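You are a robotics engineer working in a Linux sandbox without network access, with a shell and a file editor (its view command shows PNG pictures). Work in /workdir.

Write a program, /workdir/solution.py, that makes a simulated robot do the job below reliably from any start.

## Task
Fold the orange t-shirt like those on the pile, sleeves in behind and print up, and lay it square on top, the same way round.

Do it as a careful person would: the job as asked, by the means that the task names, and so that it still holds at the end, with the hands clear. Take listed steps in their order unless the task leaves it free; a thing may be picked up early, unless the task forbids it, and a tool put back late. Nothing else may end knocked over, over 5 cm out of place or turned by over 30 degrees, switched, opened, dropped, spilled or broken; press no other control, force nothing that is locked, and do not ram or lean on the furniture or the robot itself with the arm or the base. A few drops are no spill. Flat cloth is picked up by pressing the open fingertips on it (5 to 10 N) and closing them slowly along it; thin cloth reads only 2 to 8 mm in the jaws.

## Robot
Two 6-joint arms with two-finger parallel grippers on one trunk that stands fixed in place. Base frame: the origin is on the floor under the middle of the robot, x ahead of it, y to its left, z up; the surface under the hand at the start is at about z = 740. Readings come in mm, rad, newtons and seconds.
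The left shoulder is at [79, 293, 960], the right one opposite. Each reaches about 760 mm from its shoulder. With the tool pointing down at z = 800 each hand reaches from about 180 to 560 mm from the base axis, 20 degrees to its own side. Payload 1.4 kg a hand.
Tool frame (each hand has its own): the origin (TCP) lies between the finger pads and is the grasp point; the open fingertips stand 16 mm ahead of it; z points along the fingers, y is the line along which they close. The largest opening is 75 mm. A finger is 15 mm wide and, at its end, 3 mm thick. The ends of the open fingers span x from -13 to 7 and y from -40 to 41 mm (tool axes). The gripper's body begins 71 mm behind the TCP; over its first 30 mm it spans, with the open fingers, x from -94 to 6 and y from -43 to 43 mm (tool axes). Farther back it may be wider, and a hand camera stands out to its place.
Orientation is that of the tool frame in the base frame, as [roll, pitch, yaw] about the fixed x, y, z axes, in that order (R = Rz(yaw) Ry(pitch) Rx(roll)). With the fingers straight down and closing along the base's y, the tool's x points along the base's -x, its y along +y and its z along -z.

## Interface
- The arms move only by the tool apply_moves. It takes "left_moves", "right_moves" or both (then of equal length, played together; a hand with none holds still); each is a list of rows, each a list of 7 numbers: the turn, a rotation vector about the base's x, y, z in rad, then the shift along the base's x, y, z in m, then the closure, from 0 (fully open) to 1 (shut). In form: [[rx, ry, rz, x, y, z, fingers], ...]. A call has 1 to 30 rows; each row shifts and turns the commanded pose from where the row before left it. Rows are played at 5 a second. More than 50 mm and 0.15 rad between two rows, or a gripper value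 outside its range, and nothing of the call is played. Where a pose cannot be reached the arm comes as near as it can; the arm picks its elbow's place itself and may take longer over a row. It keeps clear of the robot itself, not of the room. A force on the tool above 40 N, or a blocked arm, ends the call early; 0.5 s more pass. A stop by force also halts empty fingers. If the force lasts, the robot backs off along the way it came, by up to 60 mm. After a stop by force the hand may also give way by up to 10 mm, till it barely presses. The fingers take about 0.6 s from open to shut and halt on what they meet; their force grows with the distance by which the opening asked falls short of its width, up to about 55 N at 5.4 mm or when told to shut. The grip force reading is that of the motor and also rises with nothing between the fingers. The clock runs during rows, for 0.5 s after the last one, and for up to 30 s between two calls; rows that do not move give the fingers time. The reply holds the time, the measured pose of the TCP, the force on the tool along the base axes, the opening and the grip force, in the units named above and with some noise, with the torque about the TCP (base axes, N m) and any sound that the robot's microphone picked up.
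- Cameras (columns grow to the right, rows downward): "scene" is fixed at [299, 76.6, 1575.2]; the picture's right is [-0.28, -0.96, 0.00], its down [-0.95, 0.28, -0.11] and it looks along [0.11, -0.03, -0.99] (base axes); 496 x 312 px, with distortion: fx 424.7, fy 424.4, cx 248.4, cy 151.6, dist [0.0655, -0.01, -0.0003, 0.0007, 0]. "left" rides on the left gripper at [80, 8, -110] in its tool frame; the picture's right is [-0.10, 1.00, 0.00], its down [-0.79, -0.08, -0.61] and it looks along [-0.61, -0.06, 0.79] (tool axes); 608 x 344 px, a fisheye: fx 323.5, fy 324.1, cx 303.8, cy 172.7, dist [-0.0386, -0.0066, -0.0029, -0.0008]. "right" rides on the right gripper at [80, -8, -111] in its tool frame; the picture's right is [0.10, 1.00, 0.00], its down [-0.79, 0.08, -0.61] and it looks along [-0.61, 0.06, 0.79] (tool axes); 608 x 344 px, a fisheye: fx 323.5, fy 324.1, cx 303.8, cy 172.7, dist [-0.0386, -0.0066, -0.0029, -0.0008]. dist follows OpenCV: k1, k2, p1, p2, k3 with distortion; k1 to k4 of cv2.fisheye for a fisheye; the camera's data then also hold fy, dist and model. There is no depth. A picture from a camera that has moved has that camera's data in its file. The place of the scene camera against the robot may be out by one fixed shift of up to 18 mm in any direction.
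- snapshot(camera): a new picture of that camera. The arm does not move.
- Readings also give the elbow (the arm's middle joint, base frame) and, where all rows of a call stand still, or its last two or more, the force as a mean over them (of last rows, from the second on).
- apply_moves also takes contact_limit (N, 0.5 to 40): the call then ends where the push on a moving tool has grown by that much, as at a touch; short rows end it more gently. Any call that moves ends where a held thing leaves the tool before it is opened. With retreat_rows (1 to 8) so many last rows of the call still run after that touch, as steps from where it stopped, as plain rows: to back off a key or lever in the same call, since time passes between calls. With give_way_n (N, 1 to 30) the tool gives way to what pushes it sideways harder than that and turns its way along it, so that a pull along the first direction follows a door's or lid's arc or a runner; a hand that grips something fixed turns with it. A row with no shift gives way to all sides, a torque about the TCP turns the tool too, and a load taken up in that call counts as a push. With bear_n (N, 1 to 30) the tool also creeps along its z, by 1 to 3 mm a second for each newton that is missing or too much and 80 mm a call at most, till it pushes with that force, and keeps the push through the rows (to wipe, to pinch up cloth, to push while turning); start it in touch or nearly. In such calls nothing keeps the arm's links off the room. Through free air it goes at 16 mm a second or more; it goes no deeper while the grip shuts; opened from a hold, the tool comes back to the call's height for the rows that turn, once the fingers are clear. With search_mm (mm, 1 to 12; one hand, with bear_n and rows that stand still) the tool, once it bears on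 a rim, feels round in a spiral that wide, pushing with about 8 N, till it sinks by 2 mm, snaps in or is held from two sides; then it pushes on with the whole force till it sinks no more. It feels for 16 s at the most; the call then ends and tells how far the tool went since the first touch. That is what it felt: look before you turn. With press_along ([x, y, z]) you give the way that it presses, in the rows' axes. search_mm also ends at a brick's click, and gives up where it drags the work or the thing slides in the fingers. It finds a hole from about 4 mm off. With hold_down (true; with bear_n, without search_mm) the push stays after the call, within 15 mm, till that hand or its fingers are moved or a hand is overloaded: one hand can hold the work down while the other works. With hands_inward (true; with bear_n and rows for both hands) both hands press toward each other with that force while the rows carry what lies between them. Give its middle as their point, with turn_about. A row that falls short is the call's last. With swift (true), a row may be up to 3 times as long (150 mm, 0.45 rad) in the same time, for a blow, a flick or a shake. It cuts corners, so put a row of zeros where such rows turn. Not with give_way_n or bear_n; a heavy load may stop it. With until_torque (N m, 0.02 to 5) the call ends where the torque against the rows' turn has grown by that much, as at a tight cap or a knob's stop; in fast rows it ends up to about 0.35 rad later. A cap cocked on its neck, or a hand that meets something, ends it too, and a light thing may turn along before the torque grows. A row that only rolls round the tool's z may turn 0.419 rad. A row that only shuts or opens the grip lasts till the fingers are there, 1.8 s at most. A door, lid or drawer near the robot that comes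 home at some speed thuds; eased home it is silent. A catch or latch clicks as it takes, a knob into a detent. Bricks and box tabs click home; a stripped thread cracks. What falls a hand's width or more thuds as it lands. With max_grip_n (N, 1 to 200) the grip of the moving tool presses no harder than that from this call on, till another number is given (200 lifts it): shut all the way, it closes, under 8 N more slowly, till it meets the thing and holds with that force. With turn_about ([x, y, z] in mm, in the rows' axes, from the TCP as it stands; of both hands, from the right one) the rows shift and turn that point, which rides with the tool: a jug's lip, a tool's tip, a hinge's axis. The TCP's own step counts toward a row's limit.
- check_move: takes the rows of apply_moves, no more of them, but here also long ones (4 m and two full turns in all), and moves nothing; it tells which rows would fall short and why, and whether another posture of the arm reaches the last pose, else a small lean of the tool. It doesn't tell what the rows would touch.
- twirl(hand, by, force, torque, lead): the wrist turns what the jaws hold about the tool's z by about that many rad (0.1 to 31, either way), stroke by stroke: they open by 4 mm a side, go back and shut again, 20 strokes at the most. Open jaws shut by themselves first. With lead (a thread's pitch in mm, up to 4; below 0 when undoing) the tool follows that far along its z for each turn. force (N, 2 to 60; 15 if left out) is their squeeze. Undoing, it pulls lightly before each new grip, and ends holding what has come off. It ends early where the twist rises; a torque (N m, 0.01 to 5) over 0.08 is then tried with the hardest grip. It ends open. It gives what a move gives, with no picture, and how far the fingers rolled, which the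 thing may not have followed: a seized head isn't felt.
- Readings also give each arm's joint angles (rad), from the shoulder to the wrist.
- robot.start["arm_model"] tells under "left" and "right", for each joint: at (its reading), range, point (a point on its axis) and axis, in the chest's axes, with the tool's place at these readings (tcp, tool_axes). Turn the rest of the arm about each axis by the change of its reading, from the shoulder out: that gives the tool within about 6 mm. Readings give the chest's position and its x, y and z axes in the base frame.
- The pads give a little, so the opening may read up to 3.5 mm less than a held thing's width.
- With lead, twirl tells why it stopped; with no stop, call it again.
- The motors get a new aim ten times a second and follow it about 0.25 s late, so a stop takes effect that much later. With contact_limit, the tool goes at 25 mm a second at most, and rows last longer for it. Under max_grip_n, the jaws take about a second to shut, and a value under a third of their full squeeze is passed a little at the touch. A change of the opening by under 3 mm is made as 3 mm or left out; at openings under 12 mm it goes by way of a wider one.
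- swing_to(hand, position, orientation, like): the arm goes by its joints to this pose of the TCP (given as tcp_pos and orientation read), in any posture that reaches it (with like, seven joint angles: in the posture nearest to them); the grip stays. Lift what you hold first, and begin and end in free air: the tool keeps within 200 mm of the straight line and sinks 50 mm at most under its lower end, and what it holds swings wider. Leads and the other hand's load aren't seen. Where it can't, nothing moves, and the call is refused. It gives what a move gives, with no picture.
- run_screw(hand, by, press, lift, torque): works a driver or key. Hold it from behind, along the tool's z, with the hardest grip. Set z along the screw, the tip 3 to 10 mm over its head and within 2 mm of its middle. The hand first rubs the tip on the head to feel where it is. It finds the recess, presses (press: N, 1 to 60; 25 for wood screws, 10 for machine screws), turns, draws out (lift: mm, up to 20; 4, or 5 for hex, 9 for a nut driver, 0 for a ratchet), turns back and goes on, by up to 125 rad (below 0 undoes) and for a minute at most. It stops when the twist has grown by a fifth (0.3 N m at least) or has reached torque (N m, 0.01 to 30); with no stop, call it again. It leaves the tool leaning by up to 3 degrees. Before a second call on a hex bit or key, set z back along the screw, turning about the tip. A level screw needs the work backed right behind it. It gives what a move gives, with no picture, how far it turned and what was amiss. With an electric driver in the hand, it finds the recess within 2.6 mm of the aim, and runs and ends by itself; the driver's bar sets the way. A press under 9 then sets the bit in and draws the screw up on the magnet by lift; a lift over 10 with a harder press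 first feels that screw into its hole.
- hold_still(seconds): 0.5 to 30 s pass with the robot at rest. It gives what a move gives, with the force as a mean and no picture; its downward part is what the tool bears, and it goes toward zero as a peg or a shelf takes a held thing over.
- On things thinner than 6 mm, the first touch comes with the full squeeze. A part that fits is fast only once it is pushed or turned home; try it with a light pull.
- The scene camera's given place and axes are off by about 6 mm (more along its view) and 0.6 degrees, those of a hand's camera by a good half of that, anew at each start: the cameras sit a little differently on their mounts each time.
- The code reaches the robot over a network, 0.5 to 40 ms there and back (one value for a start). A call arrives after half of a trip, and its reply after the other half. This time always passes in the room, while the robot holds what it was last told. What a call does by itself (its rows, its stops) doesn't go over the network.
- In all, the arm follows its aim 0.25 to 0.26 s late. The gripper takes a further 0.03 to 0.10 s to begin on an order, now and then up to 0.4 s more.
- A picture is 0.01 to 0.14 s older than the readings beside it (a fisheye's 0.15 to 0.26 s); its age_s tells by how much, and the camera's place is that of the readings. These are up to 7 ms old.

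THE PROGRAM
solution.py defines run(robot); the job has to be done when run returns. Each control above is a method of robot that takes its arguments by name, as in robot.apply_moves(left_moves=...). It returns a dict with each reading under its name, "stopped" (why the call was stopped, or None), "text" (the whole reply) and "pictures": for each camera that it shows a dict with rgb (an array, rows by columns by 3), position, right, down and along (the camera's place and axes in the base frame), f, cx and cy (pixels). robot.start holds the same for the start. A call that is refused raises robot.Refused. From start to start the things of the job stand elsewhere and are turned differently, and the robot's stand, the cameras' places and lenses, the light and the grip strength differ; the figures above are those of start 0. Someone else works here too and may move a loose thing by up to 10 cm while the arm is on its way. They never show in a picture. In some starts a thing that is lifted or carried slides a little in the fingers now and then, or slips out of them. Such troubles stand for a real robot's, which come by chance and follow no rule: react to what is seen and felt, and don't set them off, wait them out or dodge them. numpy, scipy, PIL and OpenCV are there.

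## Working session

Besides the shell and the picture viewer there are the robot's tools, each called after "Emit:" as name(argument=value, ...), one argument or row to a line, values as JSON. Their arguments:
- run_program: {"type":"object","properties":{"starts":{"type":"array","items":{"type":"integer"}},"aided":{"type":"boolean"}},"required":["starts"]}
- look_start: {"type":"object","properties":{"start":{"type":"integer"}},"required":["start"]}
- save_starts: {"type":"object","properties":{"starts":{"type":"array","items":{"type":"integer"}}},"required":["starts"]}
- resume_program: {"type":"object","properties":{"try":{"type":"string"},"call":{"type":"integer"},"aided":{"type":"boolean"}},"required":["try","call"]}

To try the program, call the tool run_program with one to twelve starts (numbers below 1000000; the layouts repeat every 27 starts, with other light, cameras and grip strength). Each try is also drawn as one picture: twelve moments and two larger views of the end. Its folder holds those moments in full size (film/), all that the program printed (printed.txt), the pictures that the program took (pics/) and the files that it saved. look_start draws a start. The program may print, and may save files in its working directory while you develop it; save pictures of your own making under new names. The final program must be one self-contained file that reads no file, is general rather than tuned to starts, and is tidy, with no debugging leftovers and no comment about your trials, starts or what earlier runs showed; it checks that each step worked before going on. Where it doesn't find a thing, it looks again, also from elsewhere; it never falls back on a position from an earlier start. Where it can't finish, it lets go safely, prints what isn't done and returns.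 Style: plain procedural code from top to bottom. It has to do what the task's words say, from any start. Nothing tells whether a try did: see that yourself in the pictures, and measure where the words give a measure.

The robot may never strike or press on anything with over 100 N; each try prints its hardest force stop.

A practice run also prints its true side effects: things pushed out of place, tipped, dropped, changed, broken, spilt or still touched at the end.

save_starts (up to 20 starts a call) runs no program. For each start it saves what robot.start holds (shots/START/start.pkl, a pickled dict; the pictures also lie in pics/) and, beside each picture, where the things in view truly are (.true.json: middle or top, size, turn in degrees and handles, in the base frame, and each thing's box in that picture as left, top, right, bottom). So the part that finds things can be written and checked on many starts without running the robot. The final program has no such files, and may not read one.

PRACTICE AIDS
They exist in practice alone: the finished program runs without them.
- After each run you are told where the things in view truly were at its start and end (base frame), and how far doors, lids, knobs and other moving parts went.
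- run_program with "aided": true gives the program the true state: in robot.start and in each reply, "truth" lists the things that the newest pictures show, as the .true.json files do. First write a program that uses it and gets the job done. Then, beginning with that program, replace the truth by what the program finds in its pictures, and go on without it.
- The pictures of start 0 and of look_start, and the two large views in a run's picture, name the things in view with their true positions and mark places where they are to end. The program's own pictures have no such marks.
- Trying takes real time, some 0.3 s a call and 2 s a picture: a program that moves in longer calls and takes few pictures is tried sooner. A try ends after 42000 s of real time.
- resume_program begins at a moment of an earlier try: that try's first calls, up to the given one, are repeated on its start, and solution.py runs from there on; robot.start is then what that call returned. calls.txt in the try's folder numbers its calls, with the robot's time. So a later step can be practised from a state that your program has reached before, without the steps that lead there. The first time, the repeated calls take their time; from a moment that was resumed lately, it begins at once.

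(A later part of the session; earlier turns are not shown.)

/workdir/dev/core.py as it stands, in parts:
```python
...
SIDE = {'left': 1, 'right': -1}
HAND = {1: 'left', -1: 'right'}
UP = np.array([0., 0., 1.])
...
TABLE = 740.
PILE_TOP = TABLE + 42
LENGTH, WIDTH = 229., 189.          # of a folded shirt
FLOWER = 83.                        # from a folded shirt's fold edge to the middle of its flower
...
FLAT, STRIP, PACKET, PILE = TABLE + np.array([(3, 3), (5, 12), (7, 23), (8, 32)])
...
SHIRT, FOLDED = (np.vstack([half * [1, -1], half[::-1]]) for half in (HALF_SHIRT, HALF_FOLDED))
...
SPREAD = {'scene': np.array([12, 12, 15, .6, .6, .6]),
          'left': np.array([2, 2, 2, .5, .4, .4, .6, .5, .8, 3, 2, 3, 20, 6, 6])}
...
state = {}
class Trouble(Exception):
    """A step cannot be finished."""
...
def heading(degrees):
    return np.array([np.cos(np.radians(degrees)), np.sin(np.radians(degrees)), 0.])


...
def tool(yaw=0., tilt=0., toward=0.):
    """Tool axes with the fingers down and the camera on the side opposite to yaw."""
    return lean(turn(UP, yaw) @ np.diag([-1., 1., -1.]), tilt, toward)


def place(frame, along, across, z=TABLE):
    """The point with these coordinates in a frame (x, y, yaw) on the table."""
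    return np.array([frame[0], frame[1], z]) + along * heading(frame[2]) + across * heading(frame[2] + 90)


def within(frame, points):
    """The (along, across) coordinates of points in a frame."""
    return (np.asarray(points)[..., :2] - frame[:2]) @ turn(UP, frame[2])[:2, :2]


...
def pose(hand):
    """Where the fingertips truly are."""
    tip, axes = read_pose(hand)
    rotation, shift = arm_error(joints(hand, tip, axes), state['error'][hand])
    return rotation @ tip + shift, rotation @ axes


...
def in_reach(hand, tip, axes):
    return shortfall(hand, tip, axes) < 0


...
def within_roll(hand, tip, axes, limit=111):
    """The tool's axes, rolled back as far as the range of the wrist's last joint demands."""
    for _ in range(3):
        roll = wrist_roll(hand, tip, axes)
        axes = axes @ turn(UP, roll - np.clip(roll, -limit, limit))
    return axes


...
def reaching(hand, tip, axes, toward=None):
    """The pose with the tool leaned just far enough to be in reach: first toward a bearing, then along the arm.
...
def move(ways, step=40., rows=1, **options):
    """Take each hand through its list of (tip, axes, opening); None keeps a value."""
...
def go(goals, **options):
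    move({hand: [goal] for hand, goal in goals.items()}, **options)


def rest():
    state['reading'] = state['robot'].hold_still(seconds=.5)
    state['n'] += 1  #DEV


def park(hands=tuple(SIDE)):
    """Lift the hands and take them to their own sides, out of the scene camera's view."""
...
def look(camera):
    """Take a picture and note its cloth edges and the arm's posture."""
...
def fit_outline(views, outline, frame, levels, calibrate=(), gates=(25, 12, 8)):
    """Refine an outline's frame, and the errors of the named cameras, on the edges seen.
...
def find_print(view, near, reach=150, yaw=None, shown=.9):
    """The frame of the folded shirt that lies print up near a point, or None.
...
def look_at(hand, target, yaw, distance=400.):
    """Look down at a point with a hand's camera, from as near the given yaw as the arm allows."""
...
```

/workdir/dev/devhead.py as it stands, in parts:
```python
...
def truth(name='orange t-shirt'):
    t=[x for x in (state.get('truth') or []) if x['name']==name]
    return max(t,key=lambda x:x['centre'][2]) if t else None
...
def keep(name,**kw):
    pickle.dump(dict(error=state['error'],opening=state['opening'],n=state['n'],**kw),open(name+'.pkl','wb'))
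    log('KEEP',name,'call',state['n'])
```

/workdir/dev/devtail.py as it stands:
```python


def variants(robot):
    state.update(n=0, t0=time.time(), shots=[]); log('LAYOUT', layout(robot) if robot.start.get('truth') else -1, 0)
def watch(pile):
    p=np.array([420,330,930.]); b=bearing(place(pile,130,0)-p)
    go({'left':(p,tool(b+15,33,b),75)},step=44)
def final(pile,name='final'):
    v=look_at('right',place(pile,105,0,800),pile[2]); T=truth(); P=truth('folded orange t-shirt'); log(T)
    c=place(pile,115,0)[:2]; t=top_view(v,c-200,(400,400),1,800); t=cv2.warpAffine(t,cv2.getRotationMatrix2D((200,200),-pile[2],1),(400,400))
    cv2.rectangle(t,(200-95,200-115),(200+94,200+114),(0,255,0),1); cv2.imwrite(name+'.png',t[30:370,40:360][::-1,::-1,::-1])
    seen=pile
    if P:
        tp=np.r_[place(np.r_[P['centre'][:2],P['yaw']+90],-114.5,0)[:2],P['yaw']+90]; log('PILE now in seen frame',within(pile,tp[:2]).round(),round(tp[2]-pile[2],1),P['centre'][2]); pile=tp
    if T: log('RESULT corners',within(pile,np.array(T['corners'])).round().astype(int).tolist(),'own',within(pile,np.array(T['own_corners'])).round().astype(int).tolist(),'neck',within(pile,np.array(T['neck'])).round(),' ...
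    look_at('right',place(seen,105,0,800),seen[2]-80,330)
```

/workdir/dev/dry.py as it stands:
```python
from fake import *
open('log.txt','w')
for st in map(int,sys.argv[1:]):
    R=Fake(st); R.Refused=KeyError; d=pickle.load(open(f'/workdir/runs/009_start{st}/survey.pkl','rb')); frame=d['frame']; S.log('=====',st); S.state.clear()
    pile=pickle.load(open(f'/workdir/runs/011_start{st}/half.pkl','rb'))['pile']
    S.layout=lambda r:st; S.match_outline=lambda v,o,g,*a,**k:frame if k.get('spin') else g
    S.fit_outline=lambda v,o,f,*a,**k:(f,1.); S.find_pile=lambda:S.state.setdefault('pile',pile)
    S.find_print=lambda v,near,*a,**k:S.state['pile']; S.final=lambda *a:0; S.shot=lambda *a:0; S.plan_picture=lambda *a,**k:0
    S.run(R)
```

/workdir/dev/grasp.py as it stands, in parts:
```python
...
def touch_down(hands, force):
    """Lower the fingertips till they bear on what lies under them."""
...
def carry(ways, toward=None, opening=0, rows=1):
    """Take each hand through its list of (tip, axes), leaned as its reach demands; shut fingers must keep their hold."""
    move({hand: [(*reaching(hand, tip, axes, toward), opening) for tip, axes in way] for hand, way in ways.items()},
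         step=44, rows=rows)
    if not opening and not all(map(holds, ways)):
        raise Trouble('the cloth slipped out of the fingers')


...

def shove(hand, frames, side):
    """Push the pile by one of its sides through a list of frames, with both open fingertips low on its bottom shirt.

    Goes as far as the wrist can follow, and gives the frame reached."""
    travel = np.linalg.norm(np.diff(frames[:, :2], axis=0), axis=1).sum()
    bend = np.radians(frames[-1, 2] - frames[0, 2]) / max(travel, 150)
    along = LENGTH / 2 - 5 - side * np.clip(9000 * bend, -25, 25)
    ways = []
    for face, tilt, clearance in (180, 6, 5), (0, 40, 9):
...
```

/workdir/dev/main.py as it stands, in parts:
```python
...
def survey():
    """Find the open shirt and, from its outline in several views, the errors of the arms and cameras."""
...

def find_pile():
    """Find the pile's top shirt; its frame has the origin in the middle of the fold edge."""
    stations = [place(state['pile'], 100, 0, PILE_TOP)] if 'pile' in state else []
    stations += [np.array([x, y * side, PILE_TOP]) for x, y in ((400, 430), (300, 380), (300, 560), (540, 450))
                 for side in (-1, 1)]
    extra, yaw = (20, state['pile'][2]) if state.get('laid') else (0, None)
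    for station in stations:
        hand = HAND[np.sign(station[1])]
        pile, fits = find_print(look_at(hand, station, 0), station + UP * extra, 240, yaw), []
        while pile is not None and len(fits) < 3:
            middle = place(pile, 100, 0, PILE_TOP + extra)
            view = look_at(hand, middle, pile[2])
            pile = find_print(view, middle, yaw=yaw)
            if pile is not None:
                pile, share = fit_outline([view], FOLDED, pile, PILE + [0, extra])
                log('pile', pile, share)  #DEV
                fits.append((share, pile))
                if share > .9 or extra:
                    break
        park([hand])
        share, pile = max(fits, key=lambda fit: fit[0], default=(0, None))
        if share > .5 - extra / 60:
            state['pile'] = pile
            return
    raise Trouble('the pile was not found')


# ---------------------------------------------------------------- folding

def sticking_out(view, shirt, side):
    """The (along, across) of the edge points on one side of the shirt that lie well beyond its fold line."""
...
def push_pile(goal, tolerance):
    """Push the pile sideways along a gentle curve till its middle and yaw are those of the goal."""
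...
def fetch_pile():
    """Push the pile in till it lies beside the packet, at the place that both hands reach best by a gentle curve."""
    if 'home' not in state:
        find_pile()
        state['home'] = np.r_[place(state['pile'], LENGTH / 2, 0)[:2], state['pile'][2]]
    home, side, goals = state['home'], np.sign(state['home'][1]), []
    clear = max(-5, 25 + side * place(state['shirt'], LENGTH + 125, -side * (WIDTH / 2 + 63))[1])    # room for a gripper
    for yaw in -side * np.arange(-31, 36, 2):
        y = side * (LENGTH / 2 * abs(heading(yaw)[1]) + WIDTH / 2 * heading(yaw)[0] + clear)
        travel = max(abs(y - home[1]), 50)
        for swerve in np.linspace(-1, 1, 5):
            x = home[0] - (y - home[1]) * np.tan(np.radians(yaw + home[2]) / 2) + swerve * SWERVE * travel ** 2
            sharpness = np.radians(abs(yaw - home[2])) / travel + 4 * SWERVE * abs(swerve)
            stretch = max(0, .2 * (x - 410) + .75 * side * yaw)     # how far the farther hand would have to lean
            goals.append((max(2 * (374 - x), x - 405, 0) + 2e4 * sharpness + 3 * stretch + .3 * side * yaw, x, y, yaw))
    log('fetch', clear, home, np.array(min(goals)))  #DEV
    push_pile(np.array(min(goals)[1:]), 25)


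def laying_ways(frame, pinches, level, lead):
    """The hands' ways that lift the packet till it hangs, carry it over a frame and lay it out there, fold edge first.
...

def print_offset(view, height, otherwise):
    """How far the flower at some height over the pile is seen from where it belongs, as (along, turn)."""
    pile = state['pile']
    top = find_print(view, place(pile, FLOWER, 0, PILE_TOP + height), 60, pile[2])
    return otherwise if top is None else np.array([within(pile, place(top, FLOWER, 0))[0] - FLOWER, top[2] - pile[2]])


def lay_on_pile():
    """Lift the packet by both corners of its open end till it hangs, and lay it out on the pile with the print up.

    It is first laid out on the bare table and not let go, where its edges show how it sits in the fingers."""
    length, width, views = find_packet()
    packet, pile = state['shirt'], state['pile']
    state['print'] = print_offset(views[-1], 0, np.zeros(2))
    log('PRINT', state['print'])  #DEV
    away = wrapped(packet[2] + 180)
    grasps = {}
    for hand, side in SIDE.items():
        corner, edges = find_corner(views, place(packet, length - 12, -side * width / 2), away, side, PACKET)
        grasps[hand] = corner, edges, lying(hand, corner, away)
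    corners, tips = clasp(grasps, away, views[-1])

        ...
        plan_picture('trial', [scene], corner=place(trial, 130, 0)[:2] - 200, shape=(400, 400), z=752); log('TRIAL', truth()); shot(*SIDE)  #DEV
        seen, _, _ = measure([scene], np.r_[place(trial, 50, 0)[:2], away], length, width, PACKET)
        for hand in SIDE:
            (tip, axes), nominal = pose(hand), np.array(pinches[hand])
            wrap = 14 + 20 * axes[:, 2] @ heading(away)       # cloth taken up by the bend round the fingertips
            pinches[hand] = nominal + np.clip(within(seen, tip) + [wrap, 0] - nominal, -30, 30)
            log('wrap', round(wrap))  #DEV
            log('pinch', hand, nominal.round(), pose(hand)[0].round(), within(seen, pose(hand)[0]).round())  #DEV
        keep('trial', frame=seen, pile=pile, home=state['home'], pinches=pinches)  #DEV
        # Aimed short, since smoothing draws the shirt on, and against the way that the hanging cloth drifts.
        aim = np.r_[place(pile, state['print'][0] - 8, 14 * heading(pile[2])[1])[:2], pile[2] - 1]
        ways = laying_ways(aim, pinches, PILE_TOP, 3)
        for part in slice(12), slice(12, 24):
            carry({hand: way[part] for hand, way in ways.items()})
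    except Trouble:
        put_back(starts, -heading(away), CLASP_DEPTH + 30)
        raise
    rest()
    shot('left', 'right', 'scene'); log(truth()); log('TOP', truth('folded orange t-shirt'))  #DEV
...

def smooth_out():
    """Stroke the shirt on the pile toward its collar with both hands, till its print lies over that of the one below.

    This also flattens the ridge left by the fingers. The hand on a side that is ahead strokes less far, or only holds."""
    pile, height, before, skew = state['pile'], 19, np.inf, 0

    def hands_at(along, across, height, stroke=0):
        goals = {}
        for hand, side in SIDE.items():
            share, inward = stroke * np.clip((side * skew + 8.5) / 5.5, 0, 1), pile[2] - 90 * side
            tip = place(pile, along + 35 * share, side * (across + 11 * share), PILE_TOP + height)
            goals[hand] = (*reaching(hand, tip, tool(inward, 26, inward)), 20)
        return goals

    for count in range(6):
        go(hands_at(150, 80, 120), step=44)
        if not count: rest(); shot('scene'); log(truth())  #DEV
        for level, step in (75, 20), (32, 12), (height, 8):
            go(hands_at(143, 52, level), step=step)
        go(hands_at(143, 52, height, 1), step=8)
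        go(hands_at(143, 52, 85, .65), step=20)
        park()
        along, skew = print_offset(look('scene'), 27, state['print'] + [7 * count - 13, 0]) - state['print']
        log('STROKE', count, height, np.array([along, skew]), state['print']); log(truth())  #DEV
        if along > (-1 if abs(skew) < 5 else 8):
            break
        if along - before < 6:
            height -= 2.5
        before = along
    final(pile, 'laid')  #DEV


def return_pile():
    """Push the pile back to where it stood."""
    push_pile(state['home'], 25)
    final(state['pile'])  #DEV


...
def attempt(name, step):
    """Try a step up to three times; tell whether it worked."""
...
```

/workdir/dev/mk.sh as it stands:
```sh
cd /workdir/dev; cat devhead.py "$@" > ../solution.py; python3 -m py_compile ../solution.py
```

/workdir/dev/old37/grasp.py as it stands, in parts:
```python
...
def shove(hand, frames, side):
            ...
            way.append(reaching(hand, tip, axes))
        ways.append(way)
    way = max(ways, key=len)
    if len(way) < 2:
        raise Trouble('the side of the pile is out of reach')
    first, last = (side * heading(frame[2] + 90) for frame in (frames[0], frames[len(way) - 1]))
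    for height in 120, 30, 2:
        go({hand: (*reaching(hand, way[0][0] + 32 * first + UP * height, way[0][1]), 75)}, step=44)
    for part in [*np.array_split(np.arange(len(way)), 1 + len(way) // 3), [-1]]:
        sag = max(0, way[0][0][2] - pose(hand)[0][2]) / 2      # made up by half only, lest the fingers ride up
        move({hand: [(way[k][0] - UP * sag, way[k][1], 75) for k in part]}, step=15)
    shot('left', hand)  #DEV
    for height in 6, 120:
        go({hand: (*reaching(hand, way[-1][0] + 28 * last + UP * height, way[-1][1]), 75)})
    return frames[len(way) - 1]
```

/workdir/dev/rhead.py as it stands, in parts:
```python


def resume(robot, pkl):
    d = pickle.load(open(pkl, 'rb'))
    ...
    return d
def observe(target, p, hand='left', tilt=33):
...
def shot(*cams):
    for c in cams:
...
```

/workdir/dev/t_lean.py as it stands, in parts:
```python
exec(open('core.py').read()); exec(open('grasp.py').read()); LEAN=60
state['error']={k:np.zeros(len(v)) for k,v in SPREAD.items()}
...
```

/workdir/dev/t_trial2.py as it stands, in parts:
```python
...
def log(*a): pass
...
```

```bash
cd /workdir/dev; python3 - <<'E'
s=open('grasp.py').read()
a=s.index('def shove')
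s=s[:a]+'''def spread_and_droop(axes):
    """The opening at which both fingertips of a leaning tool stay low, and how far the lower one hangs under their middle."""
    opening = np.clip(13 / (abs(axes[2, 1]) + 1e-9), 35, 75)
    return opening, opening / 2 * abs(axes[2, 1]) + 10 * abs(axes[2, 0])


def shove(hand, frames, side):
    """Push the pile by one of its sides through a list of frames, with both open fingertips low on its bottom shirt.

    Goes as far as the wrist can follow, and gives the frame reached."""
    travel = np.linalg.norm(np.diff(frames[:, :2], axis=0), axis=1).sum()
    bend = np.radians(frames[-1, 2] - frames[0, 2]) / max(travel, 150)
    along = LENGTH / 2 - 5 - side * np.clip(9000 * bend, -25, 25)
    ways = []
    for face, tilt, clearance in (180, 6, 2), (0, 40, 6):
        way = []
        for frame in frames:
            toward = frame[2] - 90 * side
            tip, axes = place(frame, along, side * (WIDTH / 2 + 7), TABLE + 10), tool(toward + face, tilt, toward)
            if not np.allclose(within_roll(hand, tip, axes), axes):
                break
            way.append(reaching(hand, tip, axes))
        ways.append((way, clearance))
    way, clearance = max(ways, key=lambda option: len(option[0]))
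    if len(way) < 2:
        raise Trouble('the side of the pile is out of reach')
    first, last = (side * heading(frame[2] + 90) for frame in (frames[0], frames[len(way) - 1]))
    stand_off = 32 if in_reach(hand, way[0][0], tool(frames[0, 2] + 90 * side)) else 24
    for height in 120, 30, 8:
        tip, axes = reaching(hand, way[0][0] + stand_off * first + UP * height, way[0][1])
        go({hand: (tip, axes, spread_and_droop(axes)[0])}, step=44)
    touch_down([hand], 3)

    def lowest():
        tip, axes = pose(hand)
        return tip[2] - spread_and_droop(axes)[1]

    floor, goal, level = lowest(), clearance, clearance - 5
    for _ in range(7):      # the soft arm goes on pressing for a while before the fingertips come clear
        if lowest() < floor + 2:
            go({hand: (pose(hand)[0] + 3.5 * UP, None, None)})
    for part in [[0], *np.array_split(np.arange(1, len(way)), 1 + len(way) // 4), [-1]]:
        steps = [(*way[k], *spread_and_droop(way[k][1])) for k in part]
        move({hand: [(np.r_[tip[:2], floor + level + droop], axes, opening) for tip, axes, opening, droop in steps]}, step=15)
        height, lag = lowest() - floor, (pose(hand)[0] - way[part[-1]][0]) @ first
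        log('   height', round(height), 'lag', round(lag), 'level', round(level), state['reading'][hand + '_ft_force'])  #DEV
        if lag > 12 and height < clearance + 5:     # held back by the table: go higher
            level = goal = max(goal, height + 4)
        else:                                       # rise by half only, lest the fingers ride up the pile
            level = min(goal, (goal + height) / 2)
    shot('left', hand)  #DEV
    for height in 6, 120:
        go({hand: (*reaching(hand, way[-1][0] + 28 * last + UP * height, way[-1][1]), 75)})
    return frames[len(way) - 1]
'''
open('grasp.py','w').write(s)
s=open('main.py').read()
a=s.index('def find_pile'); b=s.index('# ---------------------------------------------------------------- folding')
s=s[:a]+'''def find_pile():
    """Find the pile's top shirt; its frame has the origin in the middle of the fold edge."""
    stations = [(place(state['pile'], 100, 0, PILE_TOP), state['pile'][2])] if 'pile' in state else []
    stations += [(np.array([x, y * side, PILE_TOP]), None)
                 for x, y in ((400, 430), (540, 480), (300, 380), (300, 560), (400, 200)) for side in (-1, 1)]
    extra = 20 if state.get('laid') else 0
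    for station, yaw in stations:
        hand = HAND[np.sign(state.get('home', station)[1])]
        if station[1] * SIDE[hand] < -50:
            continue
        pile, fits = find_print(look_at(hand, station, 0), station + UP * extra, 240, yaw, .4), []
        while pile is not None and len(fits) < 3:
            middle = place(pile, 100, 0, PILE_TOP + extra)
            view = look_at(hand, middle, pile[2])
            pile = find_print(view, middle, yaw=yaw, shown=.7)
            if pile is not None:
                pile, share = fit_outline([view], FOLDED, pile, PILE + [0, extra])
                log('pile', pile, share)  #DEV
                fits.append((share, pile))
                if share > .85 or extra:
                    break
        park([hand])
        share, pile = max(fits, key=lambda fit: fit[0], default=(0, None))
        if share > .35 - extra / 100:
            state['pile'] = pile
            return
    raise Trouble('the pile was not found')


'''+s[b:]
open('main.py','w').write(s)
E
cat > e21.py <<'E'


from matplotlib.path import Path as _P
_shove = shove
def rel():
    look_at('right', place(state['pile'], 100, 0, 790), state['pile'][2])
    T = sorted([x for x in state.get('truth') or [] if x['name'] == 'folded orange t-shirt'], key=lambda x: x['centre'][2])
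    log('PIECES', [(np.round(x['centre']).astype(int).tolist(), round(x['yaw'] + 90)) for x in T]); park(['right'])
def run(robot):
    global shove
    state.update(robot=robot, reading=robot.start, folded=[], tints={camera: [] for camera in SPREAD},
                 opening={hand: robot.start[hand + '_opening'] for hand in SIDE})
    variants(robot)
    survey(); find_pile(); rel(); shirt = state['shirt']
    poly = np.array([place(shirt, *p)[:2] for p in SHIRT], np.float32)
    def short(hand, frames, side):
        ok = [min(-cv2.pointPolygonTest(poly, tuple(map(float, place(f, a, 95)[:2])), True) for a in range(0, 230, 20)) > 50 for f in frames] + [False]
        n = max(2, ok.index(False)); log('frames', n, len(frames), frames[0], frames[n - 1], frames[-1])
        state['pile'] = _shove(hand, frames[:n], side); raise KeyError
    state['shirt'] = np.r_[(np.array([606, 238, 0]) - 110 * heading(189))[:2], 189]
    shove = short
    try: fetch_pile()
    except KeyError: pass
    shove = _shove
    find_pile(); rel()
    attempt('back', lambda: push_pile(state['home'], 25)); rel()
E
sed -i '/matplotlib/d' e21.py; sh mk.sh core.py grasp.py main.py devtail.py rhead.py; python3 dry.py 0 1 3 4 6 7 8 9 10 11 12 13 | sort | uniq -c; grep -c '??' ../tmp/dry/log.txt; grep -n TROUBLE ../tmp/dry/log.txt | head; sh mk.sh core.py grasp.py main.py devtail.py rhead.py e21.py
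```

```text
     12 The shirt lies folded on the pile.
19
```

```bash
cd /workdir/dev; python3 - <<'E'
s=open('main.py').read()
s=s.replace("""        hand = HAND[np.sign(state.get('home', station)[1])]
        if station[1] * SIDE[hand] < -50:
            continue
""","""        hand = HAND[np.sign(station[1])]
""").replace("if share > .35 - extra / 100:","if share > .4 - extra / 100:")
open('main.py','w').write(s)
E
sh mk.sh core.py grasp.py main.py devtail.py rhead.py e21.py
```

```text
(no output)
```

Emit:
run_program(
  starts=[14,16,19,20,22,23,24,25,518,519,521,18],
  aided=true,
)

```text
start 14: the program ran to its end; ended at 112 s after 103 calls; force stops 0; side effects: none; picture: runs/053_start14/film.png
truly, at the start (base frame, mm): orange t-shirt middle [477.0, 59.0, 742.0], its own corners (two of the hem, then the upper outer ends) [[273.0, -141.0, 742.0], [223.0, 189.0, 742.0], [552.0, 326.0, 743.0], [629.0, -173.0, 743.0]], the middle of its top edge [677.0, 90.0, 742.0], 100% lying open; folded orange t-shirt middle [509.0, -385.0, 771.0], turned -59.0 degrees; folded orange t-shirt middle [515.0, -380.0, 750.0], turned -62.0 degrees
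truly, at the end (base frame, mm): orange t-shirt middle [477.0, 59.0, 742.0], its own corners (two of the hem, then the upper outer ends) [[273.0, -141.0, 742.0], [223.0, 189.0, 742.0], [552.0, 326.0, 743.0], [629.0, -173.0, 743.0]], the middle of its top edge [677.0, 90.0, 742.0], 100% lying open; folded orange t-shirt middle [513.0, -376.0, 771.0], turned -61.0 degrees; folded orange t-shirt middle [522.0, -372.0, 750.0], turned -61.0 degrees

start 16: the program ran to its end; ended at 108 s after 99 calls; force stops 0; side effects: none; picture: runs/053_start16/film.png
truly, at the start (base frame, mm): orange t-shirt middle [455.0, -103.0, 742.0], its own corners (two of the hem, then the upper outer ends) [[219.0, -264.0, 742.0], [228.0, 69.0, 742.0], [577.0, 146.0, 743.0], [563.0, -358.0, 743.0]], the middle of its top edge [658.0, -108.0, 742.0], 100% lying open; folded orange t-shirt middle [421.0, -566.0, 771.0], turned -67.0 degrees; folded orange t-shirt middle [429.0, -559.0, 750.0], turned -69.0 degrees
truly, at the end (base frame, mm): orange t-shirt middle [455.0, -103.0, 742.0], its own corners (two of the hem, then the upper outer ends) [[219.0, -264.0, 742.0], [228.0, 69.0, 742.0], [577.0, 146.0, 743.0], [563.0, -358.0, 743.0]], the middle of its top edge [658.0, -108.0, 742.0], 100% lying open; folded orange t-shirt middle [425.0, -560.0, 771.0], turned -69.0 degrees; folded orange t-shirt middle [436.0, -558.0, 750.0], turned -70.0 degrees

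start 19: the program ran to its end; ended at 73 s after 73 calls; force stops 0; side effects: none; picture: runs/053_start19/film.png
truly, at the start (base frame, mm): orange t-shirt middle [480.0, 62.0, 742.0], its own corners (two of the hem, then the upper outer ends) [[233.0, -80.0, 742.0], [266.0, 251.0, 742.0], [619.0, 302.0, 743.0], [569.0, -200.0, 743.0]], the middle of its top edge [682.0, 42.0, 742.0], 100% lying open; folded orange t-shirt middle [462.0, -353.0, 771.0], turned -99.0 degrees; folded orange t-shirt middle [472.0, -356.0, 750.0], turned -102.0 degrees
truly, at the end (base frame, mm): orange t-shirt middle [480.0, 62.0, 742.0], its own corners (two of the hem, then the upper outer ends) [[233.0, -80.0, 742.0], [266.0, 251.0, 742.0], [619.0, 302.0, 743.0], [569.0, -200.0, 743.0]], the middle of its top edge [682.0, 42.0, 742.0], 100% lying open; folded orange t-shirt middle [461.0, -330.0, 771.0], turned -94.0 degrees; folded orange t-shirt middle [472.0, -334.0, 750.0], turned -97.0 degrees

start 20: the program ran to its end; ended at 103 s after 103 calls; force stops 0; side effects: none; picture: runs/053_start20/film.png
truly, at the start (base frame, mm): orange t-shirt middle [451.0, -31.0, 742.0], its own corners (two of the hem, then the upper outer ends) [[255.0, -238.0, 742.0], [192.0, 89.0, 742.0], [515.0, 238.0, 743.0], [611.0, -257.0, 743.0]], the middle of its top edge [650.0, 7.0, 742.0], 100% lying open; folded orange t-shirt middle [424.0, -462.0, 771.0], turned -114.0 degrees; folded orange t-shirt middle [434.0, -458.0, 750.0], turned -116.0 degrees
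truly, at the end (base frame, mm): orange t-shirt middle [451.0, -31.0, 742.0], its own corners (two of the hem, then the upper outer ends) [[255.0, -238.0, 742.0], [192.0, 89.0, 742.0], [515.0, 238.0, 743.0], [611.0, -257.0, 743.0]], the middle of its top edge [650.0, 7.0, 742.0], 100% lying open; folded orange t-shirt middle [424.0, -459.0, 771.0], turned -114.0 degrees; folded orange t-shirt middle [431.0, -459.0, 750.0], turned -116.0 degrees

start 22: the program ran to its end; ended at 115 s after 97 calls; force stops 0; side effects: none; picture: runs/053_start22/film.png
truly, at the start (base frame, mm): orange t-shirt middle [496.0, 85.0, 742.0], its own corners (two of the hem, then the upper outer ends) [[266.0, -83.0, 742.0], [263.0, 250.0, 742.0], [609.0, 338.0, 743.0], [613.0, -167.0, 743.0]], the middle of its top edge [699.0, 86.0, 742.0], 100% lying open; folded orange t-shirt middle [301.0, -274.0, 771.0], turned -95.0 degrees; folded orange t-shirt middle [311.0, -276.0, 750.0], turned -98.0 degrees
truly, at the end (base frame, mm): orange t-shirt middle [496.0, 85.0, 742.0], its own corners (two of the hem, then the upper outer ends) [[266.0, -83.0, 742.0], [263.0, 250.0, 742.0], [609.0, 338.0, 743.0], [613.0, -167.0, 743.0]], the middle of its top edge [699.0, 86.0, 742.0], 100% lying open; folded orange t-shirt middle [301.0, -268.0, 771.0], turned -97.0 degrees; folded orange t-shirt middle [309.0, -275.0, 750.0], turned -99.0 degrees

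start 23: the program ran to its end; ended at 123 s after 118 calls; force stops 0; side effects: none; picture: runs/053_start23/film.png
truly, at the start (base frame, mm): orange t-shirt middle [506.0, -62.0, 742.0], its own corners (two of the hem, then the upper outer ends) [[246.0, -180.0, 742.0], [312.0, 146.0, 742.0], [668.0, 163.0, 743.0], [569.0, -332.0, 743.0]], the middle of its top edge [705.0, -102.0, 742.0], 100% lying open; folded orange t-shirt middle [534.0, -561.0, 771.0], turned -72.0 degrees
truly, at the end (base frame, mm): orange t-shirt middle [506.0, -62.0, 742.0], its own corners (two of the hem, then the upper outer ends) [[246.0, -180.0, 742.0], [312.0, 146.0, 742.0], [668.0, 163.0, 743.0], [569.0, -332.0, 743.0]], the middle of its top edge [705.0, -102.0, 742.0], 100% lying open; folded orange t-shirt middle [545.0, -560.0, 771.0], turned -75.0 degrees; folded orange t-shirt middle [549.0, -547.0, 750.0], turned -75.0 degrees

start 24: the program ran to its end; ended at 114 s after 110 calls; force stops 0; side effects: none; picture: runs/053_start24/film.png
truly, at the start (base frame, mm): orange t-shirt middle [520.0, -32.0, 742.0], its own corners (two of the hem, then the upper outer ends) [[335.0, -249.0, 742.0], [255.0, 74.0, 742.0], [571.0, 240.0, 743.0], [692.0, -250.0, 743.0]], the middle of its top edge [717.0, 16.0, 742.0], 100% lying open; folded orange t-shirt middle [492.0, -534.0, 771.0], turned -106.0 degrees; folded orange t-shirt middle [501.0, -533.0, 750.0], turned -109.0 degrees
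truly, at the end (base frame, mm): orange t-shirt middle [520.0, -32.0, 742.0], its own corners (two of the hem, then the upper outer ends) [[335.0, -249.0, 742.0], [255.0, 74.0, 742.0], [571.0, 240.0, 743.0], [692.0, -250.0, 743.0]], the middle of its top edge [717.0, 16.0, 742.0], 100% lying open; folded orange t-shirt middle [491.0, -532.0, 771.0], turned -108.0 degrees; folded orange t-shirt middle [512.0, -543.0, 750.0], turned -108.0 degrees

start 25: the program ran to its end; ended at 115 s after 114 calls; force stops 0; side effects: none; picture: runs/053_start25/film.png
truly, at the start (base frame, mm): orange t-shirt middle [443.0, -156.0, 742.0], its own corners (two of the hem, then the upper outer ends) [[200.0, -306.0, 742.0], [224.0, 26.0, 742.0], [575.0, 87.0, 743.0], [540.0, -416.0, 743.0]], the middle of its top edge [645.0, -171.0, 742.0], 100% lying open; folded orange t-shirt middle [346.0, -600.0, 771.0], turned -77.0 degrees; folded orange t-shirt middle [356.0, -588.0, 750.0], turned -79.0 degrees
truly, at the end (base frame, mm): orange t-shirt middle [443.0, -156.0, 742.0], its own corners (two of the hem, then the upper outer ends) [[200.0, -306.0, 742.0], [224.0, 26.0, 742.0], [575.0, 87.0, 743.0], [540.0, -416.0, 743.0]], the middle of its top edge [645.0, -171.0, 742.0], 100% lying open; folded orange t-shirt middle [346.0, -589.0, 771.0], turned -79.0 degrees; folded orange t-shirt middle [356.0, -582.0, 750.0], turned -80.0 degrees

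start 518: the program ran to its end; ended at 108 s after 101 calls; force stops 0; side effects: none; picture: runs/053_start518/film.png
truly, at the start (base frame, mm): orange t-shirt middle [528.0, -52.0, 742.0], its own corners (two of the hem, then the upper outer ends) [[305.0, -229.0, 742.0], [289.0, 104.0, 742.0], [631.0, 206.0, 743.0], [655.0, -298.0, 743.0]], the middle of its top edge [731.0, -42.0, 742.0], 100% lying open; folded orange t-shirt middle [410.0, -559.0, 771.0], turned -75.0 degrees; folded orange t-shirt middle [420.0, -547.0, 750.0], turned -78.0 degrees
truly, at the end (base frame, mm): orange t-shirt middle [528.0, -52.0, 742.0], its own corners (two of the hem, then the upper outer ends) [[305.0, -229.0, 742.0], [289.0, 104.0, 742.0], [631.0, 206.0, 743.0], [655.0, -298.0, 743.0]], the middle of its top edge [731.0, -42.0, 742.0], 100% lying open; folded orange t-shirt middle [419.0, -553.0, 771.0], turned -78.0 degrees; folded orange t-shirt middle [429.0, -545.0, 750.0], turned -78.0 degrees

start 519: the program ran to its end; ended at 137 s after 126 calls; force stops 0; side effects: none; picture: runs/053_start519/film.png
truly, at the start (base frame, mm): orange t-shirt middle [473.0, 43.0, 742.0], its own corners (two of the hem, then the upper outer ends) [[268.0, -156.0, 742.0], [220.0, 174.0, 742.0], [550.0, 309.0, 743.0], [624.0, -190.0, 743.0]], the middle of its top edge [674.0, 73.0, 742.0], 100% lying open; folded orange t-shirt middle [395.0, -462.0, 771.0], turned -58.0 degrees; folded orange t-shirt middle [401.0, -457.0, 750.0], turned -61.0 degrees
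truly, at the end (base frame, mm): orange t-shirt middle [473.0, 43.0, 742.0], its own corners (two of the hem, then the upper outer ends) [[268.0, -156.0, 742.0], [220.0, 174.0, 742.0], [550.0, 309.0, 743.0], [624.0, -190.0, 743.0]], the middle of its top edge [674.0, 73.0, 742.0], 100% lying open; folded orange t-shirt middle [396.0, -459.0, 771.0], turned -61.0 degrees; folded orange t-shirt middle [404.0, -460.0, 750.0], turned -61.0 degrees

start 521: the program ran to its end; ended at 109 s after 99 calls; force stops 0; side effects: none; picture: runs/053_start521/film.png
truly, at the start (base frame, mm): orange t-shirt middle [449.0, 44.0, 742.0], its own corners (two of the hem, then the upper outer ends) [[194.0, -84.0, 742.0], [246.0, 245.0, 742.0], [602.0, 276.0, 743.0], [523.0, -223.0, 743.0]], the middle of its top edge [649.0, 13.0, 742.0], 100% lying open; folded orange t-shirt middle [354.0, -437.0, 771.0], turned -69.0 degrees; folded orange t-shirt middle [362.0, -428.0, 750.0], turned -72.0 degrees
truly, at the end (base frame, mm): orange t-shirt middle [449.0, 44.0, 742.0], its own corners (two of the hem, then the upper outer ends) [[194.0, -84.0, 742.0], [246.0, 245.0, 742.0], [602.0, 276.0, 743.0], [523.0, -223.0, 743.0]], the middle of its top edge [649.0, 13.0, 742.0], 100% lying open; folded orange t-shirt middle [345.0, -422.0, 771.0], turned -75.0 degrees; folded orange t-shirt middle [355.0, -417.0, 750.0], turned -76.0 degrees

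start 18: the program ran to its end; ended at 131 s after 126 calls; force stops 0; side effects: none; picture: runs/053_start18/film.png
truly, at the start (base frame, mm): orange t-shirt middle [423.0, -15.0, 742.0], its own corners (two of the hem, then the upper outer ends) [[200.0, -192.0, 742.0], [184.0, 141.0, 742.0], [526.0, 243.0, 743.0], [550.0, -261.0, 743.0]], the middle of its top edge [626.0, -5.0, 742.0], 100% lying open; folded orange t-shirt middle [361.0, -506.0, 771.0], turned -63.0 degrees; folded orange t-shirt middle [367.0, -501.0, 750.0], turned -65.0 degrees
truly, at the end (base frame, mm): orange t-shirt middle [423.0, -15.0, 742.0], its own corners (two of the hem, then the upper outer ends) [[200.0, -192.0, 742.0], [184.0, 141.0, 742.0], [526.0, 243.0, 743.0], [550.0, -261.0, 743.0]], the middle of its top edge [626.0, -5.0, 742.0], 100% lying open; folded orange t-shirt middle [357.0, -498.0, 771.0], turned -67.0 degrees; folded orange t-shirt middle [365.0, -498.0, 750.0], turned -67.0 degrees
```

```bash
cd /workdir; for s in 14 16 19 20 22 23 24 25 518 519 521 18; do echo "== $s"; grep -E "^(PILE|fetch|TROUBLE|PIECES|frames|   height|   !!)" runs/053_start$s/log.txt | cut -c1-150 | awk '/^   height/{printf "%s/%s ", $2,$4; h=1; next} {if(h)print ""; h=0; print}'; done
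```

```text
== 14
PIECES [([515, -380, 750], 28), ([509, -385, 771], 31)]
fetch -5 [ 511.7 -391.3   30.7] [   2.  373. -129.   25.]
PILE error 15 -296 5.7
frames 4 15 [ 413.2 -449.8   30.7] [ 380.1 -392.7   29.5] [ 269.3 -177.4   25. ]
2/9 4/0 2/1 0/-3 
PIECES [([489, -331, 750], 31), ([478, -330, 771], 34)]
PILE error -4 63 4.1
8/2 8/2 9/3 9/1 
PILE error 4 5 -0.8
PIECES [([522, -372, 750], 29), ([513, -376, 771], 29)]
== 16
PIECES [([429, -559, 750], 21), ([421, -566, 771], 23)]
fetch -5 [ 430.1 -573.9   23.7] [ 34.8 373.7 -95.4   3. ]
PILE error 31 -481 20.7
frames 5 23 [ 325.3 -620.    23.7] [ 291.2 -519.3   14. ] [ 259.4 -101.4    3. ]
1/15 7/-5 0/0 -1/-5 
PIECES [([403, -480, 750], 15), ([391, -483, 771], 17)]
PILE error 3 89 -5.7
5/-1 5/4 2/1 4/-2 
PILE error 5 3 -1.2
PIECES [([436, -558, 750], 20), ([425, -560, 771], 21)]
== 19
PIECES [([472, -356, 750], -12), ([462, -353, 771], -9)]
fetch -5 [ 454.5 -357.5   -9. ] [  59.1  407.6 -136.6   33. ]
PILE error -81 -211 -42.0
frames 2 12 [ 341.4 -339.5   -9. ] [ 342.9 -327.2   -4.9] [ 311.6 -199.    33. ]
2/9 1/-3 3/-4 
PIECES [([472, -334, 750], -7), ([461, -330, 771], -4)]
PILE error -3 21 5.6
PIECES [([472, -334, 750], -7), ([461, -330, 771], -4)]
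== 20
PIECES [([434, -458, 750], -26), ([424, -462, 771], -24)]
fetch -5 [ 426.9 -464.7  -23.3] [  48.2  404.7 -135.    31. ]
PILE error -151 -294 -54.3
frames 4 16 [ 321.7 -419.4  -23.3] [ 334.6 -377.7  -11.5] [ 306.6 -193.9   31. ]
1/3 2/2 6/1 5/0 
PIECES [([451, -409, 750], -10), ([442, -400, 771], -8)]
PILE error -8 64 16.1
1/5 7/1 3/2 2/0 
PILE error 0 4 -0.0
PIECES [([431, -459, 750], -26), ([424, -459, 771], -24)]
== 22
PIECES [([311, -276, 750], -8), ([301, -274, 771], -5)]
fetch -5 [ 300.3 -272.2   -5.4] [ 115.9  321.2 -106.2   -9. ]
PILE error 5 -167 3.6
frames 2 9 [ 186.3 -261.4   -5.4] [ 188.4 -239.7   -5.8] [208.1 -88.3  -9. ]
0/7 0/3 1/-4 
PIECES [([312, -247, 750], -5), ([303, -243, 771], -4)]
PILE error -2 26 1.3
1/4 1/5 1/3 1/-1 
PILE error -1 2 -1.4
PIECES [([309, -275, 750], -9), ([301, -268, 771], -7)]
== 23
PIECES [([543, -550, 750], 15), ([534, -561, 771], 18)]
fetch -5 [ 547.6 -560.    17.6] [  -4.6  402.5 -121.6   19. ]
PILE error -5 -462 -1.4
frames 4 22 [ 438.5 -594.7   17.6] [ 418.5 -532.2   17.8] [ 294.2 -158.9   19. ]
1/8 -1/4 2/2 1/-3 
PIECES [([531, -493, 750], 16), ([521, -487, 771], 15)]
PILE error 1 71 -1.5
7/0 12/2 16/1 15/-7 
PILE error 4 0 -2.3
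PIECES [([549, -547, 750], 15), ([545, -560, 771], 15)]
== 24
PIECES [([501, -533, 750], -19), ([492, -534, 771], -16)]
fetch -5 [ 490.8 -534.3  -15.5] [  50.   403.  -133.2   29. ]
PILE error -118 -393 -44.5
frames 7 20 [ 380.4 -503.8  -15.5] [ 386.  -417.6    6. ] [ 302.9 -188.7   29. ]
2/11 9/1 9/14 9/2 
PIECES [([530, -418, 750], -4), ([509, -397, 771], -1)]
PILE error -23 135 16.0
2/9 6/-4 2/2 4/-2 2/-2 
PILE error -2 2 -1.0
PIECES [([512, -543, 750], -18), ([491, -532, 771], -18)]
== 25
PIECES [([356, -588, 750], 11), ([346, -600, 771], 13)]
fetch -5 [ 345.4 -600.3   13.3] [  36.3  380.1 -102.7   -7. ]
PILE error 26 -498 20.3
frames 4 23 [ 234.  -626.6   13.3] [ 220.6 -544.6    5.5] [266.5 -88.8  -7. ]
2/7 3/4 -1/7 0/0 
PIECES [([345, -524, 750], 6), ([335, -527, 771], 7)]
PILE error 3 66 -6.2
4/-1 4/3 3/3 5/-1 
PILE error 3 6 -0.9
PIECES [([356, -582, 750], 10), ([346, -589, 771], 11)]
== 518
PIECES [([420, -547, 750], 12), ([410, -559, 771], 15)]
fetch -5 [ 410.5 -566.    14.6] [  18.4  379.6 -102.7   -7. ]
PILE error 87 -456 21.6
frames 9 22 [ 299.7 -594.9   14.6] [ 264.5 -404.     6.4] [266.  -88.8  -7. ]
1/4 7/9 -1/23 -1/-6 -1/-7 
PIECES [([392, -373, 750], 6), ([381, -380, 771], 6)]
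PILE error 12 187 -7.9
3/1 4/2 6/-1 11/0 10/0 
PILE error 11 3 -2.3
PIECES [([429, -545, 750], 12), ([419, -553, 771], 12)]
== 519
PIECES [([401, -457, 750], 29), ([395, -462, 771], 32)]
fetch -5 [ 404.8 -476.5   31.3] [  68.6  372.7 -109.6  -11. ]
PILE error 102 -354 42.3
frames 9 18 [ 307.  -536.1   31.3] [ 242.4 -317.9    3.9] [260.3 -87.8 -11. ]
2/5 0/6 0/-3 3/0 3/-2 
PIECES [([365, -295, 750], 6), ([354, -301, 771], 6)]
PILE error 48 170 -25.0
1/8 1/1 2/0 3/-3 
PILE error 6 53 -13.5
3/1 2/1 4/1 4/1 
PILE error 2 1 -2.0
PIECES [([404, -460, 750], 29), ([396, -459, 771], 29)]
== 521
PIECES [([362, -428, 750], 18), ([354, -437, 771], 21)]
fetch -5 [ 356.6 -441.8   22.5] [  77.3  373.1 -106.2   -9. ]
PILE error 36 -334 31.5
frames 6 17 [ 250.8 -485.7   22.5] [ 222.8 -341.9    0.8] [257.7 -88.   -9. ]
1/12 0/5 -1/-9 -1/-8 
PIECES [([345, -333, 750], 2), ([335, -336, 771], 2)]
PILE error 22 106 -19.2
0/7 0/0 1/0 1/-1 
PILE error -1 16 -6.4
PIECES [([355, -417, 750], 14), ([345, -422, 771], 15)]
== 18
PIECES [([367, -501, 750], 25), ([361, -506, 771], 27)]
fetch -5 [ 359.2 -514.3   25.9] [  70.   375.6 -102.7   -7. ]
PILE error 34 -411 32.9
frames 8 20 [ 256.1 -564.3   25.9] [ 218.2 -364.4   -2. ] [259.1 -88.4  -7. ]
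1/11 -1/1 -1/-4 1/-1 1/-1 
PIECES [([346, -363, 750], -1), ([339, -364, 771], -1)]
PILE error 43 143 -25.4
1/5 1/7 1/1 2/-6 
PILE error 9 48 -15.6
4/0 3/2 4/0 4/1 
PILE error 3 5 -2.3
PIECES [([365, -498, 750], 23), ([357, -498, 771], 23)]
```

```bash
cd /workdir/runs; grep -l "has been moved" */log.txt | wc -l; for f in $(grep -l "has been moved" 04*/log.txt 05*/log.txt); do echo $f $(grep -B200 -m1 "has been moved" $f | grep STEP | tail -1); done; echo; grep -h TROUBLE 04[4-9]*/log.txt 05[0-2]*/log.txt | sort | uniq -c | sort -rn; python3 - <<'E'
import glob,re,numpy as np
# shirt at the survey vs at the first refit; pile at first find vs at the fetch
n=0
for f in sorted(glob.glob('/workdir/runs/0[2-5]*/log.txt')):
    X=open(f).read()
    a=re.search(r'^survey \[(.*?)\]',X,re.M); b=re.findall(r'^refit \[(.*?)\]',X,re.M)
    if not a or not b: continue
    n+=1
    a=np.array(a[1].split(),float)
    d=max(np.abs(np.array(x.split(),float)-a)[:2].max() for x in b)
    o=''
    if 'STEP drawing' in X:
        p=re.findall(r'^pile \[(.*?)\]',X.split('STEP folding')[0],re.M); q=re.findall(r'^pile \[(.*?)\]',X.split('STEP drawing')[1].split('PILE error')[0],re.M)
        if p and q:
            e=np.abs(np.array(p[-1].split(),float)-np.array(q[-1].split(),float))[:2].max()
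            if e>15: o='pile moved %d'%e
    if d>20 or o: print(f[14:30],round(d),o)
print(n)
E
```

```text
0

     12 TROUBLE its print does not show
     10 TROUBLE the pile was not found
     10 TROUBLE a move was stopped (stopped in row 3 (right hand): the force on the tool passed its limit at 40 N (the readings are from after the stop); the commanded pose is now the measured one)
      2 TROUBLE the pile does not slide as it should
      1 TROUBLE the shirt was not found
      1 TROUBLE the fingers missed the bottom layer
      1 TROUBLE row 29 steps farther than a row can; nothing moved
      1 TROUBLE a move was stopped (stopped in row 7 (right hand): the force on the tool passed its limit at 40 N (the readings are from after the stop); the commanded pose is now the measured one)
      1 TROUBLE a move was stopped (stopped in row 6 (right hand): the force on the tool passed its limit at 40 N (the readings are from after the stop); the commanded pose is now the measured one)
      1 TROUBLE a move was stopped (stopped in row 3 (left hand): the arm was blocked (hand on the other arm); the commanded pose is now the measured one)
      1 TROUBLE a move was stopped (stopped in row 2 (right hand): the arm was blocked; the commanded pose is now the measured one)
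025_start139/log 20 
025_start141/log 95 
025_start146/log 89 
179
```

```bash
cd /workdir/dev; python3 - <<'E'
s=open('grasp.py').read()
def rep(s,a,b):
    assert s.count(a)==1,(a,s.count(a)); return s.replace(a,b)
s=rep(s,"for face, tilt, clearance in (180, 6, 2), (0, 40, 6):","for face, tilt, heights in (180, 6, (-6, 2)), (0, 40, (1, 6)):     # heights over the table: at first, and in the end")
s=rep(s,"ways.append((way, clearance))\n    way, clearance = max(","ways.append((way, heights))\n    way, (level, goal) = max(")
s=rep(s,"    floor, goal, level = lowest(), clearance, clearance - 5\n","    floor, ceiling = lowest(), goal + 6\n    if floor > TABLE + 14:\n        raise Trouble('the fingers came down on the pile')\n")
s=rep(s,"1 + len(way) // 4)","1 + len(way) // 3)")
s=rep(s,"""        if lag > 12 and height < clearance + 5:     # held back by the table: go higher
            level = goal = max(goal, height + 4)
        else:                                       # rise by half only, lest the fingers ride up the pile
            level = min(goal, (goal + height) / 2)
""","""        if lag > 15 and height < ceiling:   # held back by the table: go higher
            level, goal = height + 3, max(goal, height)
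        else:                               # rise slowly and sink fast, lest the fingers ride up the pile
            level = goal - abs(height - goal) / 2
""")
open('grasp.py','w').write(s)
s=open('main.py').read()
s=rep(s,"""            goals.append((max(2 * (374 - x), x - 405, 0) + 2e4 * sharpness + 3 * stretch + .3 * side * yaw, x, y, yaw))
""","""            remoteness = max(2 * (374 - x), 5 * (358 - x), x - 405, 0)
            goals.append((remoteness + 2e4 * sharpness + 3 * stretch + .3 * side * yaw, x, y, yaw))
""")
a=s.index('def print_offset'); b=s.index('def lay_on_pile')
s=s[:a]+'''def print_offset(view, height, otherwise):
    """How far toward the collar the flower at some height over the pile is seen from where it belongs."""
    pile = state['pile']
    top = find_print(view, place(pile, FLOWER, 0, PILE_TOP + height), 60, pile[2])
    return otherwise if top is None else within(pile, place(top, FLOWER, 0))[0] - FLOWER


'''+s[b:]
s=rep(s,"print_offset(views[-1], 0, np.zeros(2))","print_offset(views[-1], 0, 0)")
s=rep(s,"state['print'][0] - 8","state['print'] - 8")
s=rep(s,"""        keep('trial', frame=seen""","""        pile_now = find_print(scene, place(pile, FLOWER, 0, PILE_TOP), yaw=pile[2])
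        log('pile now', None if pile_now is None else within(pile, pile_now))  #DEV
        if pile_now is not None and np.linalg.norm(within(pile, pile_now)) > 35:      # it has been moved meanwhile
            pile = state['pile'] = pile_now
            state['print'] = 0
        keep('trial', frame=seen""")
a=s.index('def smooth_out'); b=s.index('def return_pile')
s=s[:a]+'''def smooth_out():
    """Stroke the shirt on the pile toward its collar with both hands, till its print lies over that of the one below.

    This also flattens the ridge left by the fingers."""
    pile, height, before = state['pile'], 19, np.inf

    def hands_at(along, across, height):
        goals = {}
        for hand, side in SIDE.items():
            tip, inward = place(pile, along, side * across, PILE_TOP + height), pile[2] - 90 * side
            goals[hand] = (*reaching(hand, tip, tool(inward, 26, inward)), 20)
        return goals

    for count in range(5):
        go(hands_at(150, 80, 120), step=44)
        if not count: rest(); shot('scene'); log(truth())  #DEV
        for level, step in (75, 20), (32, 12), (height, 8):
            go(hands_at(143, 52, level), step=step)
        go(hands_at(178, 63, height), step=8)
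        go(hands_at(166, 59, 85), step=20)
        park()
        along = print_offset(look('scene'), 27, state['print'] + 7 * count - 13) - state['print']
        log('STROKE', count, height, along, state['print']); log(truth())  #DEV
        if along > -4:
            break
        if along - before < 6:
            height -= 2.5
        before = along
    final(pile, 'laid')  #DEV


'''+s[b:]
open('main.py','w').write(s)
s=open('e21.py').read()
s=s.replace("> 50 for f","> 25 for f").replace("        state['pile'] = _shove","        state['goal'] = frames[-1]; state['pile'] = _shove")
s+='''    if state['home'][0] < 320:
        for goal in state['goal'], np.array([208., -88, -9]):
            log('LAYTEST', goal)
            ways = laying_ways(goal, {'left': (172, 45), 'right': (172, -45)}, PILE_TOP + 15, 3)
            carry({h: [(np.array([420., 200 + 50 * SIDE[h], 990]), tool(-90 * SIDE[h], 26, -90 * SIDE[h]))] for h in SIDE}, opening=20)
            ways = laying_ways(goal, {'left': (172, 45), 'right': (172, -45)}, PILE_TOP + 15, 3)
            for part in slice(12, 20), slice(20, 24), slice(24, 25), slice(25, 26), slice(26, 30):
                carry({hand: way[part] for hand, way in ways.items()}, opening=20)
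            park()
'''
open('e21.py','w').write(s)
E
sh mk.sh core.py grasp.py main.py devtail.py rhead.py; python3 dry.py 0 1 3 4 6 7 8 9 10 11 12 13 | sort | uniq -c; grep -c '??' ../tmp/dry/log.txt; grep -n TROUBLE ../tmp/dry/log.txt | head; sh mk.sh core.py grasp.py main.py devtail.py rhead.py e21.py; grep -h -A3 "^STROKE" ../runs/051*/log.txt | grep STROKE | cut -c1-40 | head -40
```

```text
     12 The shirt lies folded on the pile.
19
STROKE 0 19 [-4.5 -4.6] [2.  4.9]
STROKE 1 16.5 [ 4.4 -5.8] [2.  4.9]
STROKE 0 19 [-3.8 -2.4] [0.3 2.5]
STROKE 1 16.5 [ 2.7 -1.8] [0.3 2.5]
STROKE 0 19 [5.9 4.3] [ 0.7 10.9]
STROKE 0 19 [-17.   -1.8] [3.5 5.2]
STROKE 1 16.5 [-10.   -0.8] [3.5 5.2]
STROKE 2 16.5 [-7.  -0.3] [3.5 5.2]
STROKE 3 14.0 [ 3.4 -0.2] [3.5 5.2]
STROKE 0 19 [-13.9  -2.7] [0.8 4.6]
STROKE 1 16.5 [-3.2 -2.3] [0.8 4.6]
STROKE 2 16.5 [ 4.9 -3.6] [0.8 4.6]
STROKE 0 19 [-15.    3.3] [11.9  4.3]
STROKE 1 16.5 [-5.7  5.6] [11.9  4.3]
STROKE 2 16.5 [2.1 8.9] [11.9  4.3]
STROKE 0 19 [-14.4   8.6] [10.9  2.1]
STROKE 1 16.5 [-0.3 12.6] [10.9  2.1]
STROKE 0 19 [-13.4  -1.2] [1.7 3.9]
STROKE 1 16.5 [-7.6 -0.9] [1.7 3.9]
STROKE 2 14.0 [ 2.7 -0.9] [1.7 3.9]
STROKE 0 19 [-19.9  -1.9] [3.2 3. ]
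STROKE 1 16.5 [-13.1  -1.5] [3.2 3. ]
STROKE 2 16.5 [-12.  -1.] [3.2 3. ]
STROKE 3 14.0 [-7.8 -1.5] [3.2 3. ]
STROKE 4 11.5 [ 6.6 -3.1] [3.2 3. ]
STROKE 0 19 [-5.7  4. ] [ 7.1 -0.8]
STROKE 1 16.5 [8.3 3. ] [ 7.1 -0.8]
STROKE 0 19 [-10.5   1.8] [3.1 8.5]
STROKE 1 16.5 [-0.8  0.7] [3.1 8.5]
STROKE 0 19 [-8.3  5.3] [0.2 9. ]
STROKE 1 16.5 [3.5 7.2] [0.2 9. ]
```

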